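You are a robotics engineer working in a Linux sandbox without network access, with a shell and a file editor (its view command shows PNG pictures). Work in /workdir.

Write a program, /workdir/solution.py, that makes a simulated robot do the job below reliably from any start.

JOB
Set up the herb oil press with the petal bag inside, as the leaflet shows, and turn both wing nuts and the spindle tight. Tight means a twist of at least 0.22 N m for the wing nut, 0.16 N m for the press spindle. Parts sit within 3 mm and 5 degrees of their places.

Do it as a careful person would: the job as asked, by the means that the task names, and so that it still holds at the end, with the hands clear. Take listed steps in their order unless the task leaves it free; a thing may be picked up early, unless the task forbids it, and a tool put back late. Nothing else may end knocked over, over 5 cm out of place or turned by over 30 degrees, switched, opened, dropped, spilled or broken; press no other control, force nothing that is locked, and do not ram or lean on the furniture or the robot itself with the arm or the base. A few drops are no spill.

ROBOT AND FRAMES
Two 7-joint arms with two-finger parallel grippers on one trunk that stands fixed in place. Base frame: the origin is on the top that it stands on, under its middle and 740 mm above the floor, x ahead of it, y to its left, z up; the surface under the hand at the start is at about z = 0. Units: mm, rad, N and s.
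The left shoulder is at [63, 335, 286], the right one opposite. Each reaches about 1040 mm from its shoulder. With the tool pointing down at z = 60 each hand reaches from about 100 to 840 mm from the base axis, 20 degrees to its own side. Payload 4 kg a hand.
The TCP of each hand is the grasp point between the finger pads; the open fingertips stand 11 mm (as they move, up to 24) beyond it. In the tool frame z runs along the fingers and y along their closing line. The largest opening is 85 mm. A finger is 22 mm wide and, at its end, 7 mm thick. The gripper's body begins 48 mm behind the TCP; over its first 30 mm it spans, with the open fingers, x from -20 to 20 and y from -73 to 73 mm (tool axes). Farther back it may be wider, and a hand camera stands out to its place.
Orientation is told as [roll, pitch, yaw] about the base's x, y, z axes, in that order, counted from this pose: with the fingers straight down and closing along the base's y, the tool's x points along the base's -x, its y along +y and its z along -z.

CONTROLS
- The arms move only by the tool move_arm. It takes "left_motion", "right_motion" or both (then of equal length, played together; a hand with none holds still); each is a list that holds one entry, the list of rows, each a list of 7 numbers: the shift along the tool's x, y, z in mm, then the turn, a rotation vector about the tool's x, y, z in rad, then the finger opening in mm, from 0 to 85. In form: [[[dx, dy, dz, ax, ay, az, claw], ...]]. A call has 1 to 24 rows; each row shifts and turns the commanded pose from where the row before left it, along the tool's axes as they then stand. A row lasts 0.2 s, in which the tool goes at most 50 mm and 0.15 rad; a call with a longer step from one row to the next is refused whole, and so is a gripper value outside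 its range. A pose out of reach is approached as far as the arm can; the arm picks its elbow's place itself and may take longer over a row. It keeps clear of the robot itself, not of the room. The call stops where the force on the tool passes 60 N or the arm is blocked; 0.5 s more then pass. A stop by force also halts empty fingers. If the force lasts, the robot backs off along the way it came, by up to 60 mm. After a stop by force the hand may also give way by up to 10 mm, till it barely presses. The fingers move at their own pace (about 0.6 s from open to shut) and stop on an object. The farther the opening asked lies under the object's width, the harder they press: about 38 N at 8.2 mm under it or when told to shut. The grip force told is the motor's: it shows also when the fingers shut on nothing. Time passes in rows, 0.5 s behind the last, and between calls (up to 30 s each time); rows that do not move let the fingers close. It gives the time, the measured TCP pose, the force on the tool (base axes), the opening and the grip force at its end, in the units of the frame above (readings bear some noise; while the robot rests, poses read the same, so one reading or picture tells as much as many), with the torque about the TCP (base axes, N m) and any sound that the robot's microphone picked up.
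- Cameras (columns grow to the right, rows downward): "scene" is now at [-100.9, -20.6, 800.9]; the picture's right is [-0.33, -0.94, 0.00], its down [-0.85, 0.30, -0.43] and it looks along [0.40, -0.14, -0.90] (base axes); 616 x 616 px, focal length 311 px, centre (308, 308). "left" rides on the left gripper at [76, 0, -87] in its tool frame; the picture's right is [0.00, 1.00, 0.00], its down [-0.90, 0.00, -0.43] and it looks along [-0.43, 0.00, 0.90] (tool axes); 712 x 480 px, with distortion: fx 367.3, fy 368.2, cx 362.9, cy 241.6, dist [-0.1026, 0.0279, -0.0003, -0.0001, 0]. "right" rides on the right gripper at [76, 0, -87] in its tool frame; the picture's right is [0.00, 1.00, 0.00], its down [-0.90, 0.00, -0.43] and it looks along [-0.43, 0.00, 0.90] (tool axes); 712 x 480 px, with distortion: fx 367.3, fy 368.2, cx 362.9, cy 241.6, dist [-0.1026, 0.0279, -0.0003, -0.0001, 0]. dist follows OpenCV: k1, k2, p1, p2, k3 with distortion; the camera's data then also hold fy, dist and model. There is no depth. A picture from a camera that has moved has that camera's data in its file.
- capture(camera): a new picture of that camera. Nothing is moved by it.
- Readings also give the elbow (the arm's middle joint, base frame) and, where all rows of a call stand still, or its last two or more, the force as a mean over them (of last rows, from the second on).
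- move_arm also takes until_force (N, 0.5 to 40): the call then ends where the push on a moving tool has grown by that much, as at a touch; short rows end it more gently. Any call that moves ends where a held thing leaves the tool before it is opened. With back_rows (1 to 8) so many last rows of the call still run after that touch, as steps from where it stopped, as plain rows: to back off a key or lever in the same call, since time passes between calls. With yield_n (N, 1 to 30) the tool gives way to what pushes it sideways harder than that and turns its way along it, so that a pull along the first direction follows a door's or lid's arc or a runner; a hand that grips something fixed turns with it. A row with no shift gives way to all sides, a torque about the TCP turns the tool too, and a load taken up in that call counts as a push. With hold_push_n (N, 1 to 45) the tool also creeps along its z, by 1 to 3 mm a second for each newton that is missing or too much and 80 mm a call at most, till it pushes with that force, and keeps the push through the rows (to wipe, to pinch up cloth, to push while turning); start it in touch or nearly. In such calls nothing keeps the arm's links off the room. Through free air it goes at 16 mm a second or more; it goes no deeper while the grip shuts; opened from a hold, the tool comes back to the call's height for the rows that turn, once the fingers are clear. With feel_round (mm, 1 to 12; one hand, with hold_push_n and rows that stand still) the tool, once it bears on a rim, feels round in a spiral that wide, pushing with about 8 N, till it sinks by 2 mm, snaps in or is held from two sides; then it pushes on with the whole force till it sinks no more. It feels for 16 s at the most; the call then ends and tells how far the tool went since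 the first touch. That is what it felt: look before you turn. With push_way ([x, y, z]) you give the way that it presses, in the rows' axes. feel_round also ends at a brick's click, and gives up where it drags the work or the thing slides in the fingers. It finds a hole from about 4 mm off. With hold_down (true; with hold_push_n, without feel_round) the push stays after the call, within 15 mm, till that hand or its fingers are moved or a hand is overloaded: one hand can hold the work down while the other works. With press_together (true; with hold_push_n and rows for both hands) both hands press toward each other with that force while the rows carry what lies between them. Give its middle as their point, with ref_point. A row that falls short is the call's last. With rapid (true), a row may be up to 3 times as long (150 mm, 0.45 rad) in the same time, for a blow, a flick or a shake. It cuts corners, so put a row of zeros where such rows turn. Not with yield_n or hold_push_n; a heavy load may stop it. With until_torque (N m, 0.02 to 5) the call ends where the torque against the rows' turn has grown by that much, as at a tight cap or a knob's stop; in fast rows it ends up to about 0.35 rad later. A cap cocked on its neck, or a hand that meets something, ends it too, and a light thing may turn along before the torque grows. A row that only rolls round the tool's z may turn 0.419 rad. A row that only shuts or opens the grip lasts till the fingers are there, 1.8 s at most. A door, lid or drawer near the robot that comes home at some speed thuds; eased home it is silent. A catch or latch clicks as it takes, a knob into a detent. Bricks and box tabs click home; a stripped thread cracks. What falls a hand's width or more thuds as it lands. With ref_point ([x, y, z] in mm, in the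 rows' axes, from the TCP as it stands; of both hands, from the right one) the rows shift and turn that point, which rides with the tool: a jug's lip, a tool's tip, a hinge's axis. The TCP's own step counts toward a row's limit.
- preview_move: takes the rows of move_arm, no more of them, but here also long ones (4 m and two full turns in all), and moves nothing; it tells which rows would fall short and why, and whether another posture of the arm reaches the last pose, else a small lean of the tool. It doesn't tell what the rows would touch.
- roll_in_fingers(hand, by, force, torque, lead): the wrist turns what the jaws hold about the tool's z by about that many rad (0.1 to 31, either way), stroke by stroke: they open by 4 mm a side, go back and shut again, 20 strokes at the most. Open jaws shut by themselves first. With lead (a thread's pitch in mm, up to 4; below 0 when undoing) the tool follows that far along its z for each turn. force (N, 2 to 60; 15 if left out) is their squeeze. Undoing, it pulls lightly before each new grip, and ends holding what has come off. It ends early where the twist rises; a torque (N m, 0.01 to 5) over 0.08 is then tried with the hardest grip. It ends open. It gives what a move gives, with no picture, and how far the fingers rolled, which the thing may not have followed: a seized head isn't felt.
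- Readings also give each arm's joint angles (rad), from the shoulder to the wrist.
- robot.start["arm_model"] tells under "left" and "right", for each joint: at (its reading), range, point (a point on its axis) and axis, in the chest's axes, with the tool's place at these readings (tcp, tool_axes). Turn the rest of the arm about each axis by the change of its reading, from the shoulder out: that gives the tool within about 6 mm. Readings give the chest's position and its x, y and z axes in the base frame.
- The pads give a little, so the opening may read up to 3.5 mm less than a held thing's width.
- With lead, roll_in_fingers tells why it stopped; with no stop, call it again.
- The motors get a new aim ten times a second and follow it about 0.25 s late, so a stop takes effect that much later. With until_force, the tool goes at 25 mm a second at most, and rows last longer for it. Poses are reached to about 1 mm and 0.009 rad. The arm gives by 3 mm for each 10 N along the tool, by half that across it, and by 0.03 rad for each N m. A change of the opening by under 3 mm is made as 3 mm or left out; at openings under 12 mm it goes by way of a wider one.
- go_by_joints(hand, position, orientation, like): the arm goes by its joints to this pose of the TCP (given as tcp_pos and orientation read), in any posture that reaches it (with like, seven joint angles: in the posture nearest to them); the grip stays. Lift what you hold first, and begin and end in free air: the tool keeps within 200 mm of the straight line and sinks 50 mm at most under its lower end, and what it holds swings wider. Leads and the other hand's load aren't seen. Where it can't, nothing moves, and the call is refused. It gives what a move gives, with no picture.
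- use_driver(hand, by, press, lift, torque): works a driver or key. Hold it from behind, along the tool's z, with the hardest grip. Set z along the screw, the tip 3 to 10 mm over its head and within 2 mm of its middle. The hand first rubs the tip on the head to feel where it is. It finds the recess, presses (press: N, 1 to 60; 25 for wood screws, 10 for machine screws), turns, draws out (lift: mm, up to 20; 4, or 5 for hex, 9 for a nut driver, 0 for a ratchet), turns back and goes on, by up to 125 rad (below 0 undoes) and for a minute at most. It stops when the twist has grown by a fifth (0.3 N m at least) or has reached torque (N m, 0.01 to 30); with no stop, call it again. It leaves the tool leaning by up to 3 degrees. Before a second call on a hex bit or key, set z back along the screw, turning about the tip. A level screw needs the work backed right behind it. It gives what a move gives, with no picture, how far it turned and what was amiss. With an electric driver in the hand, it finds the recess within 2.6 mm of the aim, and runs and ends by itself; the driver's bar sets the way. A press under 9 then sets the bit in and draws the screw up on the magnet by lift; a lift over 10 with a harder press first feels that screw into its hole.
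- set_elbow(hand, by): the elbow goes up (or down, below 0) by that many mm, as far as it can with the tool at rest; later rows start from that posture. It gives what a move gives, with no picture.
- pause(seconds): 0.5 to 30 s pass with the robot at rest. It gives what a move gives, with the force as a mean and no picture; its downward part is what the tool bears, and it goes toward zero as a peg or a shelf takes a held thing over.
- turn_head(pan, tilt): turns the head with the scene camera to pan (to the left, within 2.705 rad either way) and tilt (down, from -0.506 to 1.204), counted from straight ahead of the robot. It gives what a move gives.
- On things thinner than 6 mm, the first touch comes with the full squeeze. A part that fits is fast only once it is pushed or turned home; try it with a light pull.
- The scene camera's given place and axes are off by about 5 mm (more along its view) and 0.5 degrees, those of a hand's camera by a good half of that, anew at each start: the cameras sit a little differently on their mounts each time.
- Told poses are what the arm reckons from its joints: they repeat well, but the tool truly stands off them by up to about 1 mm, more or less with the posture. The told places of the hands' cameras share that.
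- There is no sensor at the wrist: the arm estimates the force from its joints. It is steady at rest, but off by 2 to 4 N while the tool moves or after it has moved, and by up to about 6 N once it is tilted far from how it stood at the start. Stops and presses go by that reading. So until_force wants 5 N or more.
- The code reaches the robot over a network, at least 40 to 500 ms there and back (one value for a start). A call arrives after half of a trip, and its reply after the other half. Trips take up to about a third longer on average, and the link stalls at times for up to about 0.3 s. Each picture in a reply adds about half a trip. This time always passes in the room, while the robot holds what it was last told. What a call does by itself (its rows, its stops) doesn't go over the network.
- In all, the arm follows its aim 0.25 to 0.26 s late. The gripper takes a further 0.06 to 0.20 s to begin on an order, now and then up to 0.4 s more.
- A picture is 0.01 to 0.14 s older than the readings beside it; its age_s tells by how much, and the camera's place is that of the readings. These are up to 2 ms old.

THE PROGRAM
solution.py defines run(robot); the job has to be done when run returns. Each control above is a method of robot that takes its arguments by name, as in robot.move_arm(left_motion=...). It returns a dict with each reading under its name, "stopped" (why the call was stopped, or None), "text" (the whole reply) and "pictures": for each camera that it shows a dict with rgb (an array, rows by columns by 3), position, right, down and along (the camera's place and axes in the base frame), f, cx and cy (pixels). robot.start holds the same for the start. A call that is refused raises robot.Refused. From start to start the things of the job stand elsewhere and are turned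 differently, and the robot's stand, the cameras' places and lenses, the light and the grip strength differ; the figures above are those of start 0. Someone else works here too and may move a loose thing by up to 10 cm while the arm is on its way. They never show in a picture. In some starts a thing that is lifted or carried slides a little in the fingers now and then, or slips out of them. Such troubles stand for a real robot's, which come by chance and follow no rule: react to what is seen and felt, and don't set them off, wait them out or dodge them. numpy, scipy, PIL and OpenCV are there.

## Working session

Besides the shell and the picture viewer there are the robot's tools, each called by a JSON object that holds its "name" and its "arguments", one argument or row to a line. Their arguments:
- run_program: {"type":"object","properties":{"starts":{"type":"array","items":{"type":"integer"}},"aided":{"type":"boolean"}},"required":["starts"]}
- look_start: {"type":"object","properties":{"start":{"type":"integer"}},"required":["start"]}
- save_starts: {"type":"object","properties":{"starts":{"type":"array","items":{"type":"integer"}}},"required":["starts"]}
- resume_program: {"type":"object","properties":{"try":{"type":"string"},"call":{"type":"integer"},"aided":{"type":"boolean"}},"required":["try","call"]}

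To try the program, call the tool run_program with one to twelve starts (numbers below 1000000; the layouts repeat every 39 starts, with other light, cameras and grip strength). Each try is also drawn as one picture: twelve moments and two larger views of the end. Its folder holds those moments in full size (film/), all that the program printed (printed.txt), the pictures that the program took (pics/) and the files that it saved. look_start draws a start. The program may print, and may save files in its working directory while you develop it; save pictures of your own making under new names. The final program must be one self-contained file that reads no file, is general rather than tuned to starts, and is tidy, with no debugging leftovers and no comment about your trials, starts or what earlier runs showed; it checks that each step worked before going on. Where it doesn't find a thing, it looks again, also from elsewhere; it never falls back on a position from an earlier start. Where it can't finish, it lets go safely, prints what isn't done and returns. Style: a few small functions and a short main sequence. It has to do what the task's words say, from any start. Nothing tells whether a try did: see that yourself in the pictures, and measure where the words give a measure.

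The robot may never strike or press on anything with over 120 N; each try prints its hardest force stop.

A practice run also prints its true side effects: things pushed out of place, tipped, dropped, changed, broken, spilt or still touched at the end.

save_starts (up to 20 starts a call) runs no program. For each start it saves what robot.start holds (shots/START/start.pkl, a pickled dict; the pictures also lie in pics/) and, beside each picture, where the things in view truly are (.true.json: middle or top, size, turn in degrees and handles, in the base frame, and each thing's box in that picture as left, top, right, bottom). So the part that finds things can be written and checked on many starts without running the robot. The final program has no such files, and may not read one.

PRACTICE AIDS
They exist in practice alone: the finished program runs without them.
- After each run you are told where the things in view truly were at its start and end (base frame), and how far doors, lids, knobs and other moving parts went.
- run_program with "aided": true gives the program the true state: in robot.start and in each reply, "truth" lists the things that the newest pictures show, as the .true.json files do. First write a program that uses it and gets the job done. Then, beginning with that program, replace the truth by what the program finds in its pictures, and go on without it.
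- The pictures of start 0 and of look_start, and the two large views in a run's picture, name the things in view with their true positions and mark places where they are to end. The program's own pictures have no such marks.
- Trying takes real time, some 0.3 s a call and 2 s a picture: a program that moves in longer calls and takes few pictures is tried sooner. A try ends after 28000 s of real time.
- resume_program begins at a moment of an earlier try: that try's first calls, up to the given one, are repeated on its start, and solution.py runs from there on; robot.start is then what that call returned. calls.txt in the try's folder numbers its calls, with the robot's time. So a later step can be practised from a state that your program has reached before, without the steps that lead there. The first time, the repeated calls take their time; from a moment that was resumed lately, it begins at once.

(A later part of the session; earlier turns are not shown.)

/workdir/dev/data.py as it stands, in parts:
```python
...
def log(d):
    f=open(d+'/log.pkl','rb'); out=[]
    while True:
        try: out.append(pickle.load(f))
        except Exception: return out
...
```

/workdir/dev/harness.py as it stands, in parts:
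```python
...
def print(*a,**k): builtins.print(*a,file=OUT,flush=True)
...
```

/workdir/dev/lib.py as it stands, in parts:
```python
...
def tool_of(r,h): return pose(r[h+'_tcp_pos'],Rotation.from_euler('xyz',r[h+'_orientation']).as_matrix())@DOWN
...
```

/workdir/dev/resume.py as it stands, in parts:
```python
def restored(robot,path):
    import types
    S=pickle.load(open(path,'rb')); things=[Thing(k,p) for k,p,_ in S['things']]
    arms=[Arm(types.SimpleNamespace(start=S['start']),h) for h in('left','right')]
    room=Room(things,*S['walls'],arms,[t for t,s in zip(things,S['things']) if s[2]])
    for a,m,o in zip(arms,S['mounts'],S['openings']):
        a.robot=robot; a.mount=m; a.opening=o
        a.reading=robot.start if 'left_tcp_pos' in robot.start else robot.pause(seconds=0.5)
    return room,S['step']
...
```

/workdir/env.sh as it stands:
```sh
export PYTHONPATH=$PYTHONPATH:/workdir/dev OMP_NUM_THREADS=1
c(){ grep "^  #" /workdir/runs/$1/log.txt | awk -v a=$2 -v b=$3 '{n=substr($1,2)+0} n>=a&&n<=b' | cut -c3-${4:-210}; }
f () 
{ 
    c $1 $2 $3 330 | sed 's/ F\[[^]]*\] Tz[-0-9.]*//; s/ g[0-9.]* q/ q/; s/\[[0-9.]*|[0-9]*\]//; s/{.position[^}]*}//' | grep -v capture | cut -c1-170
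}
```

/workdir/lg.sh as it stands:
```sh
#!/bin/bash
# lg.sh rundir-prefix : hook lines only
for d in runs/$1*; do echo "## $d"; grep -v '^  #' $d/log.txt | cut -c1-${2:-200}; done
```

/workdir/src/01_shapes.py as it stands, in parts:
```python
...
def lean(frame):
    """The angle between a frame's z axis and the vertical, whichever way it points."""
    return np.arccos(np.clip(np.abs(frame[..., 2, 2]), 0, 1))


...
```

```bash
cd /workdir; . ./env.sh; g(){ ./lg.sh $1 170 | awk -v a=$2 -v b=$3 '{n=$2; gsub(/[#:]/,"",n); n+=0} n>=a&&n<=b' | grep -v "sight_base\|find_base" | sed 's/ < bring < advance.*//; s/ < recover.*//; s/\[[0-9]*s\]$//; s/  */ /g' | cut -c1-140; }; declare -f g >> env.sh; g 030_start72 505 670 | head -32; echo; g 030_start65 318 352 | head -20
```

```text
twist_rises #509 True calls 4 T 0.58 
turn_nut #510 calls 50 
confirm #512 [238. -78. 135.] err[ 0.2 -0.4 -0.7] t0/0 local [-0.3 0.2 0. ] 
carry_out #512 ==== nut done t=1076.9 real=1395 
next_move #512 spindle stand 21 right w45/61 tilt 26>68 to [ 359. -389. 9.] 
inspect #517 holder [ 359.3 -388. 22.9] t0 moved 1.0 sup 0.84 
inspect #523 spindle [ 406. -446. 19.] err[ 0.5 -0. -1. ] t86/83 moved 5.8 sup 0.62 
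next_move #523 spindle stand 19 right w45/61 tilt 25>68 to [ 359. -388. 9.] 
pick #530 op 45.6 [ 406. -445. 64.] err[ 0.5 1. -2.4] t84/83 
TROUBLE #532: the spindle has tilted in the fingers @ check_grasp < set_down
check_grasp #538 [ 359. -388. 107.] err[ 2.1 0.3 -2.5] t0/7 sup 0.54 
check_grasp #545 [ 360. -388. 86.] err[ 1.6 -0.9 -1.8] t0/7 sup 0.73 
check_grasp #551 [ 360. -387. 86.] err[ 1.5 -0.4 -1.8] t0/8 sup 0.73 
check_grasp #557 [ 357. -388. 86.] err[ 0.7 0.2 -2.1] t0/8 sup 0.71 
check_grasp #564 [ 359. -390. 86.] err[ 1.3 -0.3 -2. ] t0/9 sup 0.72 
check_grasp #570 [ 359. -386. 86.] err[-0.3 0.8 -2.2] t0/9 sup 0.73 
check_grasp #578 [ 361. -388. 86.] err[ 1.3 0.3 -1.9] t0/9 sup 0.71 
check_grasp #584 [ 357. -390. 86.] err[ 1. 0.3 -1.9] t0/9 sup 0.69 
check_grasp #590 [ 357. -386. 85.] err[ 0.6 0.5 -1.6] t0/10 sup 0.71 
check_grasp #597 [ 361. -389. 86.] err[-0. 0.6 -2.2] t0/11 sup 0.72 
check_grasp #603 [ 360. -385. 86.] err[-0. 0.5 -2.2] t0/11 sup 0.69 
check_grasp #609 [ 355. -388. 86.] err[-0.1 1.1 -1.9] t0/12 sup 0.68 
check_grasp #617 [ 360. -392. 86.] err[-0.1 1.1 -2.1] t0/13 sup 0.68 
check_grasp #624 [ 359. -384. 86.] err[ 0.2 1.2 -2.6] t0/12 sup 0.65 
check_grasp #630 [ 364. -389. 87.] err[-0.5 1. -1.5] t0/14 sup 0.68 SLID [ 0.6 -0. 1.2] [-0. 0. -0.] 
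TROUBLE #630: the spindle does not go in @ lower < set_down < put_aside < let_go
check_grasp #633 [ 359. -388. 107.] err[-0.3 1.3 -1.3] t0/14 sup 0.70 
check_grasp #640 [ 360. -388. 86.] err[-0.2 1.6 -1.8] t0/15 sup 0.64 
check_grasp #646 [ 359. -388. 86.] err[-1.1 2.2 -2. ] t0/15 sup 0.68 
check_grasp #652 [ 357. -388. 87.] err[-0.8 2.3 -0.6] t0/18 sup 0.64 SLID [ 1.2 -0. 0.5] [0. 0. 0.] 
check_grasp #658 [ 359. -390. 87.] err[-1.6 2.8 -1.4] t0/19 sup 0.63 
check_grasp #664 [ 359. -386. 86.] err[-1.8 3.5 -0.8] t0/20 sup 0.63 

check_grasp #323 [242. 22. 173.] err[-0.3 -0.6 -0.2] t0/0 sup 0.83 
check_grasp #331 [235. 20. 172.] err[ 0.3 -1.2 -0.6] t0/0 sup 0.86 
check_grasp #337 [239. 17. 173.] err[ 0.1 -1. 0. ] t0/0 sup 0.81 
check_grasp #345 [239. 24. 173.] err[-0.4 -0.8 -0.4] t1/0 sup 0.82 
check_grasp #351 [242. 20. 173.] err[-0.6 -1.3 -0.1] t0/0 sup 0.76 
TROUBLE #351: the sleeve does not go in @ lower < put_in
```

```bash
cd /workdir; . ./env.sh; g 030_start65 225 275 | head -14; c 030_start65 250 275 200 | grep -v capture | sed 's/ t[0-9.]* / /; s/ o\[[^]]*\]//; s/ Tz.* q\[[^]]*\]*//; s/{.until_force.: 6}/U/; s/\[[0-9.]*|.*//' | cut -c1-80 | paste - -; python3 - <<'EOF'
from lib import *
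for d,n in (('72',532),('65',892),('65',897),('50',531),('56',170),('59',201),('65',120),('65',1015)):
    L=log('runs/030_start'+d); r=[r for _,_,r in L[:n] if 'left_tcp_pos' in r][-1]; h=L[n][1]['camera']; t=tool_of(r,h)
    T=min(L[n][2]['truth'],key=lambda q:np.linalg.norm(np.subtract(q['centre'],t[:3,3]))); print(d,n,T['name'],T['tilt'],'tool lean',np.degrees(lean(t)).round(),(t[:3,:3].T@(T['centre']-t[:3,3])).round())
EOF
```

```text
check_grasp #226 [ 239. -119. 173.] err[ 0.3 0.3 -0.3] t0/0 sup 0.85 
lower #231 calls 11 off [-0.2 0.2 -0.4] F[-0.2 2.1 1.1] [ 239. -119. 86.] err[ 0.9 0.4 -0.4] t0/0 
confirm #234 [ 238. -119. 86.] err[ 0.4 -0.4 0.1] t0/0 local [ 0.6 -0.5 0. ] 
carry_out #234 ==== sleeve done t=484.8 real=601 
next_move #234 sleeve fit 7 right w18/34 tilt 15>15 to [239. 21. 61.] 
inspect #239 sleeve [ 247. -372. 34.] err[ 0.8 -0.5 -0.3] t0/0 moved 0.8 sup 0.93 
next_move #239 sleeve fit 5 right w18/34 tilt 15>15 to [239. 21. 61.] 
pick #247 op 17.6 [ 247. -372. 79.] err[ 0.8 0.6 -0.6] t0/0 
check_grasp #249 [240. 19. 195.] err[-0.3 -1.4 -0.3] t0/0 sup 0.82 SLID [ 1.6 -0. -0.5] [ 0. -0. 0.] 
check_grasp #259 [241. 20. 172.] err[-0.1 -0.8 -0.8] t0/0 sup 0.85 
check_grasp #269 [240. 21. 173.] err[-0. -1.2 -0.7] t0/1 sup 0.85 
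#250 r 1  p[239.3,26.6,216.6] F[0.1,0.2,-1.3]   	#251 r 7 U p[238.8,26.5,191.0] F[1.4,1.2,-0.3]   
#252 r 1  p[240.1,25.2,189.8] F[1.2,0.5,0.6]   	#253 r 18 U p[238.8,26.1,171.3] F[-0.1,1.2,1.0] stopped in row 6 (right hand): t
#254 r 14 U p[238.8,26.0,171.3] F[-0.1,1.5,1.0] stopped in row 2 (right hand): t	#255 r 15 U p[239.0,24.9,171.4] F[-0.2,4.0,0.8] stopped in row 4 (right hand): t
#256 r 15 U p[239.4,25.4,171.3] F[-2.2,2.6,0.9] stopped in row 3 (right hand): t	#257 r 15 U p[239.3,25.9,171.1] F[-2.3,2.2,1.0] stopped in row 3 (right hand): t
#258 r 3  p[241.5,25.6,194.1] F[-0.2,1.4,1.8]   	#260 r 1  p[239.3,25.8,195.0] F[0.6,2.1,2.0]   
#261 r 2 U p[239.3,26.0,189.7] F[-1.2,1.3,0.7]   	#262 r 1  p[239.6,26.1,191.0] F[-0.5,-0.1,0.1]   
#263 r 18 U p[239.3,25.4,170.9] F[-1.0,0.2,0.4] stopped in row 6 (right hand): t	#264 r 14 U p[239.6,25.5,170.9] F[-0.9,0.1,0.3] stopped in row 3 (right hand): t
#265 r 15 U p[239.1,25.4,170.9] F[0.0,1.2,0.9] stopped in row 3 (right hand): th	#266 r 15 U p[239.7,25.6,170.9] F[-0.4,-0.6,0.6] stopped in row 3 (right hand): 
#267 r 15 U p[239.4,25.8,170.9] F[-0.8,-0.2,1.1] stopped in row 3 (right hand): 	#268 r 3  p[240.5,26.0,195.2] F[0.0,0.5,-1.7]   
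#270 r 1  p[237.2,25.8,194.7] F[0.0,0.5,0.1]   	#271 r 2 U p[238.3,25.9,190.2] F[-0.9,0.0,0.6]   
#272 r 1  p[236.9,24.5,190.3] F[-0.4,0.8,1.0]   	#273 r 1  p[237.1,26.1,190.3] F[-0.4,0.4,1.7]   
#274 r 18 U p[237.9,26.1,171.1] F[2.3,0.9,2.1] stopped in row 6 (right hand): th	#275 r 15 U p[237.5,25.8,171.1] F[4.1,2.4,1.0] stopped in row 4 (right hand): th
72 532 press spindle 1 tool lean 68.0 [31.  1. 27.]
65 892 press spindle 69 tool lean 3.0 [ 0. -0. 18.]
65 897 press spindle 113 tool lean 41.0 [-0. -0. 20.]
50 531 wing nut 89 tool lean 9.0 [ 5.  6. 23.]
56 170 spacer sleeve 2 tool lean 30.0 [-7. -0. 23.]
59 201 spacer sleeve 0 tool lean 22.0 [-0. -1. 19.]
65 120 petal bag 14 tool lean 15.0 [ 1.  0. 28.]
65 1015 wing nut 44 tool lean 41.0 [ 8. -0. 13.]
```

```bash
cd /workdir && . ./env.sh && wc -l src/*.py && ls runs | tail -12
```

```text
  253 src/01_shapes.py
  159 src/02_arm.py
  402 src/03_vision.py
  379 src/04_plan.py
  518 src/05_job.py
 1711 total
026_start22
027_start27
028_start27
029_start27
030_start46
030_start47
030_start50
030_start56
030_start59
030_start65
030_start69
030_start72
```

```bash
cd /workdir && cat src/05_job.py
```

```text
# ---------------------------------------------------------------- finding things

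def views_round(room, arm, centre, height, aside, rolls):
    """Pictures from above a place, with the hand rolled to several sides of it."""
    heading, views = np.arctan2(*(centre - arm.shoulder)[1::-1]) + np.pi, []
    arm.opening = WIDE_OPEN
    for roll in rolls:
        tool = pose((*centre[:2], height), (heading + roll) * Z) @ DOWN @ pose(aside * X)
        if arm.reaches(tool) and np.min(room.gaps(arm, tool, hand_spheres(WIDE_OPEN))) > 15:
            room.go(arm, tool)
            views.append(arm.look())
    return views


def overview(room, centre):
    return views_round(room, nearest_arm(room, centre), centre, 313, 60, (-2.1, 0, 2.1))


def head_view(robot, pan=0.0):
    robot.turn_head(pan=pan, tilt=1.1)
    return View(robot.capture(camera="scene")["pictures"]["scene"])


def get_ready(robot, arms):
    """Finds the table, the base and the boards, and how the hands' cameras truly sit; then the parts."""
    for arm in arms:
        arm.unfold()
    for pan in (0.0, 0.3, -0.3):
        room = read_scene(head_view(robot, pan))
        room.arms, first_guess, views = arms, room.base.pose, []
        room.things += [Thing("column", pose((*place[:2], 0))) for place in (0 * Z, *(arm.shoulder for arm in arms))]
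        for arm, board in zip(arms, sorted(room.all("board"), key=lambda board: -board.middle[1])):
            views += overview(room, board.middle + 50 * X)
            if not calibrate(views_round(room, arm, room.base.middle, 200, 0, (2.25, 0.75, -0.75, -2.25)), room.base):
                break
        else:
            for thing in room.all("board", "leaflet"):
                thing.pose = pose((room.base.pose - first_guess)[:3, 3]) @ thing.pose
            find_fixtures(views, room)
            find_walls(views, room)
            identify(room, views)
            return room
    raise Trouble("the press base was not found")


def find_base(room):
    """Makes sure of the base's place, and looks for it with the head if it is not there."""
    for span in (12, 30):
        arm = nearest_arm(room, room.base.middle)
        views = views_round(room, arm, room.base.middle, 260, 0, (-1.2, 1.2))
        base = refit(room.base, views, room, span)
        if support(base, views, room.obstacles(room.base)) > 0.55:
            return room.relocate(room.base, base.pose)
        room.go(arm, arm.home)
        seen = read_scene(head_view(arm.robot)).base.pose
        room.relocate(room.base, max(spins(seen, 2), key=lambda frame: frame[:3, 0] @ room.base.pose[:3, 0]))
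    raise Trouble("the press base is not to be found any more")


def look_again(room, kind, hints):
    """Looks for parts that are not where they were: about the hints and the boards, then all over the table."""
    inside = np.array([(220, room.right + 200, 0), (room.back - 220, room.left - 200, 0)])
    rounds = [[*hints, *(board.middle + 50 * X for board in room.all("board"))],
              [room.base.middle], grid(inside[:, 0], np.linspace(*inside[:, 1], 4), [0])]
    views = []
    for centres in rounds:
        for centre in sorted(np.clip(centres, *inside), key=lambda centre: -centre[1]):
            views += overview(room, centre)
        for thing in room.loose(*PARTS):
            near = nearest_views(views, thing.middle, room)
            if not (near and convincing(refit(thing, near, room, 3), near, room, 1, thing)):
                room.things.remove(thing)
        identify(room, views)
        if room.loose(kind):
            return
    raise Trouble(f"no {kind} is to be seen")


def inspect(room, arm, thing):
    """Looks at a thing from two sides and fits it closely."""
    views, arm.opening = [], WIDE_OPEN
    for _ in range(2):
        room.go(arm, viewpoint(room, arm, thing, views))
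        views.append(arm.look())
    frame = fit_closely(thing, views, room) if thing.kind in PARTS else refit(thing, views, room, 6, UPRIGHT).pose
    if not convincing(thing.at(frame), views, room, 0.85, thing):
        raise Trouble(f"the {thing.kind} is not where it was")
    thing.pose = frame
    return views


# ---------------------------------------------------------------- picking up and putting down

def holding(arm):
    return arm.load is not None and arm.read("opening") > arm.opening + 1.5


def pick(room, load, views):
    arm, thing = load.arm, load.thing
    thing.pose, arm.opening = load.origin, load.opening
    room.go(arm, backed(thing.pose @ load.grasp, APPROACH))
    last = arm.look()
    if not convincing(refit(thing, [last], room, 3, UPRIGHT), [last], room, 0.7, thing):
        raise Trouble(f"the {thing.kind} has been moved")
    thing.pose = refine(thing, thing.pose, [*views, last], room.obstacles(thing), FREE if lean(thing.pose) > 1e-3 else UPRIGHT)
    goal = ideal = thing.pose @ load.grasp
    if np.min(room.gaps(arm, ideal, BULK, thing)) < 0:
        goal = pose(ideal[:3, 3], arm.tool[:3, :3])
    arm.straight(backed(goal, 25))
    arm.move(line(arm.tool, goal, 5), until_force=8)
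    if apart(arm.tool, goal) > 4:
        raise Trouble(f"something is in the way of the {thing.kind}")
    arm.settle(goal)
    width = arm.grip(load.hold.width - load.hold.squeeze)
    if abs(width - load.hold.width) > 3 + load.hold.width / 25 + 4 * (load.hold.steepest < 0) or width < arm.opening + 1.5:
        raise Trouble(f"the fingers did not get the {thing.kind}")
    off = inverse(ideal) @ arm.tool      # the pads bring the thing into line, all but along and about their faces
    arm.load = replace(load, origin=thing.pose, grasp=load.grasp @ pose(off[:3, 3] * (1, 0, 1), rotation(off) * Y), opening=width)
    arm.straight(raised(arm.tool, APPROACH), 12)


def check_grasp(room, arm, view):
    """Sees whether the held thing has slid or tilted between the pads, and corrects the grasp."""
    load, tool = arm.load, arm.tool
    if not holding(arm):
        raise Trouble(f"the {load.thing.kind} has slipped out of the fingers")
    thing, others, pads = load.thing, room.obstacles(load.thing), tool @ pose((fingertip(load.opening) - 10) * Z)
    thing.pose = tool @ inverse(load.grasp)
    slides = grid(np.arange(-12, 13, 1.5), [0], np.arange(-6, 25, 1.5)) @ tool[:3, :3].T
    freedom = np.array([(*tool[:3, 0], 0, 0, 0), (*tool[:3, 2], 0, 0, 0), (0, 0, 0, *tool[:3, 1])])
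    fits = [thing]
    for tilts, twists in (([0], freedom[:2]), (np.linspace(-1.1, 1.1, 23), freedom)):
        turns = np.array([pads @ pose(turn=tilt * Y) @ inverse(pads) @ thing.pose for tilt in tilts])
        fits.append(best_fit(thing, [(0, thing.pose), *best_frames(thing, turns, slides, [view], others, 1, 4)], [view], others, twists))
    kept, slid, tilted = (merit(fit, [view], room, thing) for fit in fits)
    if max(slid, tilted) > max(kept / 0.7, 0):
        before, thing.pose = thing.pose, fits[1 if slid > 0.85 * tilted else 2].pose
        load.grasp = inverse(thing.pose) @ tool
        if np.linalg.norm(rotation(inverse(before) @ thing.pose)) > 0.12:
            raise Trouble(f"the {thing.kind} has tilted in the fingers")


PROBES = sorted(grid(np.arange(-4, 5, 2), np.arange(-4, 5, 2), [0]), key=np.linalg.norm)[:13]


def sink(arm, goal, step):
    """Goes straight down to a goal till the held thing bears on something; tells how far above the goal that is."""
    above = raised(goal, arm.tool[2, 3] - goal[2, 3] + 1)
    arm.move([above] * (apart(above, arm.tool) > 1.3) + line(above, goal, step), until_force=6)
    if not holding(arm):
        raise Trouble(f"the {arm.load.thing.kind} has slipped out of the fingers")
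    return arm.tool[2, 3] - goal[2, 3]


def lower(room, arm, place, mouth):
    """Lowers the held thing till it rests; where it catches at the mouth that lies above the place, tries round about."""
    load = arm.load
    for probe in [0 * Z, *PROBES] if mouth else [0 * Z] * 3:
        goal = pose(probe) @ place @ load.grasp
        arm.straight(raised(goal, max(arm.tool[2, 3] - goal[2, 3], mouth + 4)), 15)
        if sink(arm, raised(goal, mouth + 4), 5) < 2.5:
            arm.settle(raised(goal, mouth + 4), inverse(load.grasp)[:3, 3])
            for nudge in PROBES[:5]:
                short = sink(arm, pose(nudge / 2 - 4 * Z) @ goal, 3 + 2 * (mouth > 50)) - 4
                if not 2 < short < mouth - 4:
                    break
            if short < (max(2.5, mouth / 3) if mouth else 5):
                return
        arm.straight(raised(arm.tool, max(goal[2, 3] + mouth - arm.tool[2, 3], 0) + 8), 10)
        check_grasp(room, arm, arm.look())
    raise Trouble(f"the {load.thing.kind} does not go in")


def release(arm):
    load = arm.load
    load.thing.pose, arm.load = arm.tool @ inverse(load.grasp), None
    arm.grip(load.hold.width + 10)


def withdraw(arm):
    arm.straight(backed(arm.tool, APPROACH), 15)


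def set_down(room, arm, place):
    mouth = HOLDER_TOP * (apart(place, room.all("holder")[0].pose) < 8)
    room.go(arm, raised(place @ arm.load.grasp, mouth + HOVER))
    check_grasp(room, arm, arm.look())
    lower(room, arm, place, mouth)
    release(arm)
    withdraw(arm)


def resting_places(room, thing, frame, purpose):
    """Where a thing that lay at a frame may be put down: the poses, their costs, and the height to come from."""
    if (purpose, thing.kind) == ("stand", "spindle"):
        return spins(room.all("holder")[0].pose), 0, HOLDER_TOP + HOVER
    return *free_places(room, thing, attitude_for(thing, frame, purpose)), HOVER


def put_aside(room, arm):
    """Puts the held thing down on free ground, on its foot if that can be done."""
    load = arm.load
    load.thing.pose = arm.tool @ inverse(load.grasp)
    arm.straight(raised(arm.tool, max(1, POST_TOP + 25 - moved(load.thing.pose, load.thing.corners)[:, 2].min())), 15)
    for frame, purpose in ((load.origin, "stand"), (load.origin, "shift"), (load.thing.pose, "shift")):
        cost, place = best_place(room, load, *resting_places(room, load.thing, frame, purpose))
        if np.isfinite(cost):
            return set_down(room, arm, place)


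def let_go(room, arm):
    """Frees a hand after a trouble: what it still holds is put aside, or else let go where it comes to rest."""
    for _ in range(3):
        if holding(arm):
            with suppress(Trouble):
                put_aside(room, arm)
    if holding(arm):
        arm.move(line(arm.tool, raised(arm.tool, 25 - arm.tool[2, 3]), 5), until_force=6)
    if arm.load:
        release(arm)
    arm.grip(max(arm.opening, arm.read("opening") + 8))
    arm.move(line(arm.tool, backed(arm.tool, APPROACH * (arm.tool[2, 3] < 200)), 15))


# ---------------------------------------------------------------- the steps of the leaflet

@dataclass
class Step:
    """A part and the heights of its foot: at the end, where it is lowered to, and where it meets what takes it."""
    name: str
    kind: str
    seat: float
    rest: float
    mouth: float
    x: float = 0.0
    pitch: float = 0.0


STEPS = [
    Step("the drip dish into the base's ring", "dish", 12, 12, 16.5),
    Step("the cylinder into the dish", "cylinder", 16, 16, 22),
    Step("the petal bag into the cylinder", "bag", 22, 68, 80),
    Step("the piston onto the bag", "piston", 58, 58, 80),
    *(Step("a sleeve onto a post", "sleeve", SHOULDER_TOP, SHOULDER_TOP, POST_TOP, x) for x in (POST_X, -POST_X)),
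    Step("the crossbar onto the sleeves", "crossbar", 111, 111, POST_TOP),
    *(Step("a wing nut onto a post, tight", "nut", 124.5, 131.5, POST_TOP, x, 1.25) for x in (POST_X, -POST_X)),
    Step("the spindle into the crossbar, tight", "spindle", 104.5, 120.5, 125, 0, 4),
]


def place_for(room, step, height):
    place = room.base.pose @ pose((step.x, 0, height))
    if step.kind == "piston":
        place[:2, 3] = room.all("cylinder")[0].middle[:2]
    return place


def in_press(room, thing, step, highest):
    """Whether a part stands straight on a step's axis, between its seat and a height; the bag has more play."""
    local, play = inverse(place_for(room, step, 0)) @ thing.pose, 3 if step.kind == "bag" else 1
    x, y, z = moved(local, [thing.centre])[0] - thing.centre
    return np.hypot(x, y) < 2 + play and step.seat - 3 < z < highest + 3 and local[2, 2] > np.cos(0.08 * play)


@dataclass
class Move:
    """A part's next move: into the press ("fit"), onto its foot ("stand"), or as it lies to a better place ("shift")."""
    purpose: str
    cost: float
    load: Load
    place: np.ndarray


DETOURS = {"fit": 0, "stand": 6, "shift": 18}      # about what the moves cost that have to follow


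def plan_move(room, thing, step, purpose):
    if all(prism.round for prism in thing.prisms):
        thing.pose = thing.pose @ pose(turn=level_bearing(thing.pose) * Z)
    if purpose == "fit":
        targets = spins(place_for(room, step, step.rest), 2 if thing.kind == "crossbar" else 24), 0, step.mouth - step.rest + HOVER
    else:
        targets = resting_places(room, thing, thing.pose, purpose)
    cost, load, place = best_plan(room, thing, purpose, *targets)
    shifts = sum(count for (*_, tried), count in room.tried.items() if tried == purpose == "shift")
    return Move(purpose, cost + DETOURS[purpose] + 2 * shifts, load, place)


def next_move(room, things, step):
    """The best move for one of these things; if none can be grasped, one that takes a neighbour out of the way."""
    best = Move("", np.inf, None, None)
    for purpose, thing in product(DETOURS, things):
        if best.cost > DETOURS[purpose] + 7:
            best = min(best, plan_move(room, thing, step, purpose), key=lambda move: move.cost)
    for other in sorted(room.loose(*PARTS), key=lambda other: apart(other.pose, things[0].pose)):
        if not best.load and other not in things and np.linalg.norm(other.middle - things[0].middle) < other.radius + 80:
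            best = plan_move(room, other, step, "shift")
    if not best.load:
        raise Trouble(f"the {step.kind} cannot be grasped")
    return best


def sight_base(room, view):
    """Corrects the base's place by a picture from just above it."""
    base = refit(room.base, [view], room, 6, UPRIGHT)
    if not convincing(base, [view], room, 0.85, room.base):
        raise Trouble("the press base has been moved")
    room.relocate(room.base, base.pose)


def confirm(room, arm, thing, step, height):
    """Draws the hand back and sees whether a part stands in the press at a height; if not, finds out how it stands."""
    withdraw(arm)
    place, others = place_for(room, step, height), room.obstacles(thing)
    thing.pose = place @ pose(turn=rotation(inverse(place) @ thing.pose)[2] * Z)
    view = arm.look()
    sight_base(room, view)
    place = place_for(room, step, height)
    guesses = best_frames(thing, spins(place, 36 if step.pitch else 2), grid((-1, 0, 1), (-1, 0, 1), [0]), [view], others, 1, 2)
    fit = best_fit(thing, guesses, [view], others, FLAT)
    if convincing(fit, [view], room, 0.85, thing) and in_press(room, fit, step, height):
        thing.pose = fit.pose
    else:
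        inspect(room, arm, thing)


def start_thread(arm, axis, pitch):
    """Gives a gripped wing nut or spindle a first stroke about its axis, with a light push."""
    grasp = inverse(axis) @ arm.tool
    arm.move([axis @ pose(-(1 + pitch * angle / (2 * np.pi)) * Z, -angle * Z) @ grasp for angle in np.linspace(0, 1.3, 11)],
             until_torque=STROKE_TWIST)


def put_in(room, arm, step, place):
    """Lowers the held part into the press; the spindle's thread is started before it is let go."""
    load, mouth, spin = arm.load, step.mouth - step.rest, inverse(place_for(room, step, step.rest)) @ place
    room.go(arm, raised(place @ load.grasp, mouth + HOVER))
    view = arm.look()
    check_grasp(room, arm, view)
    sight_base(room, view)
    lower(room, arm, place_for(room, step, step.rest) @ spin, mouth)
    if step.kind == "spindle":
        start_thread(arm, arm.tool @ inverse(load.grasp), step.pitch)
    release(arm)
    confirm(room, arm, load.thing, step, step.rest if step.pitch else step.seat)


def come_down(room, thing, at, headings, opening):
    """Brings the nearer hand straight down to a part in the press, at the heading that suits its wrist."""
    tools = np.array([pose(at, heading * Z) @ DOWN for heading in headings])
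    arms = [arm for arm in room.arms if arm.reaches(tools).any()]
    if not arms:
        raise Trouble(f"the {thing.kind} is out of reach")
    arm = min(arms, key=lambda arm: apart(arm.tool, tools[0]))
    tool, arm.opening = tools[np.abs(arm.joints(tools)[:, 5] + 0.7).argmin()], opening
    room.go(arm, backed(tool, 35))
    arm.move(line(arm.tool, tool, 5), until_force=8)
    if apart(arm.tool, tool) > 4:
        raise Trouble(f"something is in the way of the {thing.kind}")
    return arm, tool


def centre_bag(room, bag, step):
    """If the bag has landed off the middle, draws it there with the shut fingertips on its top."""
    for _ in range(3):
        top = place_for(room, step, step.seat + bag.corners[:, 2].max())[:3, 3]
        off = (top - bag.middle) * (1, 1, 0)
        if np.linalg.norm(off) < 1.8 or not in_press(room, bag, step, step.seat):
            return
        clear_of_posts = yaw_of(room.base.pose) + np.pi / 4 + np.arange(4) * np.pi / 2
        arm, _ = come_down(room, bag, top - off + (fingertip(0) - 1) * Z, clear_of_posts, 0)
        pressed = raised(arm.tool, -1.5)
        arm.follow([pressed, pressed, *line(pressed, pose(off + 1.2 * unit(off)) @ pressed, 1.5)])
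        confirm(room, arm, bag, step, step.seat)


def bring(room, step):
    """Makes one move with a part that a step needs."""
    if not room.loose(step.kind):
        raise Trouble(f"no {step.kind} was seen")
    move = next_move(room, room.loose(step.kind), step)
    arm, thing = move.load.arm, move.load.thing
    if (move.purpose, thing.kind) == ("stand", "spindle"):
        inspect(room, arm, room.all("holder")[0])
    views = inspect(room, arm, thing)
    move = next_move(room, [thing], step) if thing.kind == step.kind else plan_move(room, thing, step, "shift")
    if not move.load or move.load.thing is not thing:
        return
    arm = move.load.arm
    room.tried[arm, move.load.hold.width, move.purpose] += 1
    pick(room, move.load, views)
    if move.purpose == "fit":
        put_in(room, arm, step, move.place)
    else:
        set_down(room, arm, move.place)


# ---------------------------------------------------------------- turning tight

STROKE = (-1.7, 1.6)            # the last joint's angles between which the fingers drive a wing nut
NUT_LOOSE, NUT_CLEAR = 21, 48   # openings: round the hub without pinching it, and clear of the wings
STROKE_TWIST, NUT_TWIST, SPINDLE_TWIST = 0.33, 0.42, 0.25      # well above what is asked, since the torque is only estimated


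def twist_rises(arm):
    """Goes on in small steps from where a stroke met resistance; tells whether the nut is tight."""
    for _ in range(16):
        if arm.read("torque")[2] > NUT_TWIST:
            return True
        arm.roll(0.035)
    return False


def turn_nut(arm, hold, pitch):
    """Starts a wing nut in a firm grip, then drives it by its wings, half a turn at a time, till it is tight."""
    if abs(arm.grip(hold.width - hold.squeeze) - hold.width) > 3:
        raise Trouble("the fingers did not get the wing nut's hub")
    start_thread(arm, arm.tool @ DOWN, pitch)
    arm.grip(NUT_LOOSE)
    for _ in range(24):
        if arm.roll(max(0.05, STROKE[1] - arm.present_joints()[5]), until_torque=STROKE_TWIST) and twist_rises(arm):
            arm.opening = NUT_LOOSE + 13
            return arm.roll(-0.5)
        if arm.present_joints()[5] > STROKE[1] - 0.1:
            arm.opening = NUT_CLEAR
            arm.roll(STROKE[0] - STROKE[1], then=NUT_LOOSE)
    raise Trouble("the wing nut does not get tight")


def turn_spindle(arm, pitch):
    for _ in range(6):
        stopped = arm.call("roll_in_fingers", hand=arm.name, by=12.5, force=10, torque=SPINDLE_TWIST, lead=pitch)
        arm.opening = float(arm.read("opening"))
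        if stopped and "torque" in stopped:
            return
        if stopped:
            break
    raise Trouble("the spindle does not get tight")


def tighten(room, thing, step):
    """Takes a started wing nut or spindle between the fingers and turns it tight."""
    hold = HOLDS[thing.kind][0]
    tips = place_for(room, step, 0)[:3, 3] * (1, 1, 0) + (thing.pose[2, 3] + hold.low) * Z
    headings = yaw_of(thing.pose) - np.pi / 2 + np.array(hold.bearings or np.arange(12) * np.pi / 6)
    arm, tool = come_down(room, thing, tips + fingertip(hold.width) * Z, headings, hold.width + 12)
    arm.settle(tool)
    if thing.kind == "nut":
        turn_nut(arm, hold, step.pitch)
    else:
        turn_spindle(arm, step.pitch)
    confirm(room, arm, thing, step, step.seat)


# ---------------------------------------------------------------- the job

def advance(room, step):
    """Does the next thing that a step needs; tells whether the step is done."""
    highest = step.rest if step.pitch else step.seat
    thing = next((thing for thing in room.loose(step.kind) if in_press(room, thing, step, highest)), None)
    if thing is None:
        bring(room, step)
        return False
    if step.pitch:
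        tighten(room, thing, step)
    elif step.kind == "bag":
        centre_bag(room, thing, step)
    if in_press(room, thing, step, step.seat):
        room.fitted.append(thing)
    return thing in room.fitted


def recover(room, step):
    hints = [arm.tool[:3, 3] for arm in room.arms if apart(arm.tool, arm.home) > 30]
    for arm in room.arms:
        let_go(room, arm)
    find_base(room)
    look_again(room, step.kind, hints)


def carry_out(room, step):
    room.tried.clear()
    troubles = []
    for _ in range(14):
        try:
            if troubles and troubles[-1]:
                recover(room, step)
            if advance(room, step):
                return
            troubles.append(None)
        except Trouble as trouble:
            troubles.append(trouble)
            if sum(map(bool, troubles)) > 6:
                raise
    raise Trouble(f"the {step.kind} does not stay in its place")


def clear_hands(room):
    for arm in room.arms:
        with suppress(Trouble):
            let_go(room, arm)
            room.go(arm, arm.home)


def run(robot):
    room, open_steps = None, list(STEPS)
    try:
        room = get_ready(robot, [Arm(robot, name) for name in ("left", "right")])
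        while open_steps:
            carry_out(room, open_steps[0])
            open_steps.pop(0)
        print("The press is set up; both wing nuts and the spindle are tight.")
    except Trouble as trouble:
        print(f"Stopped because {trouble}. Not done: {'; '.join(step.name for step in open_steps)}.")
    if room:
        clear_hands(room)
```

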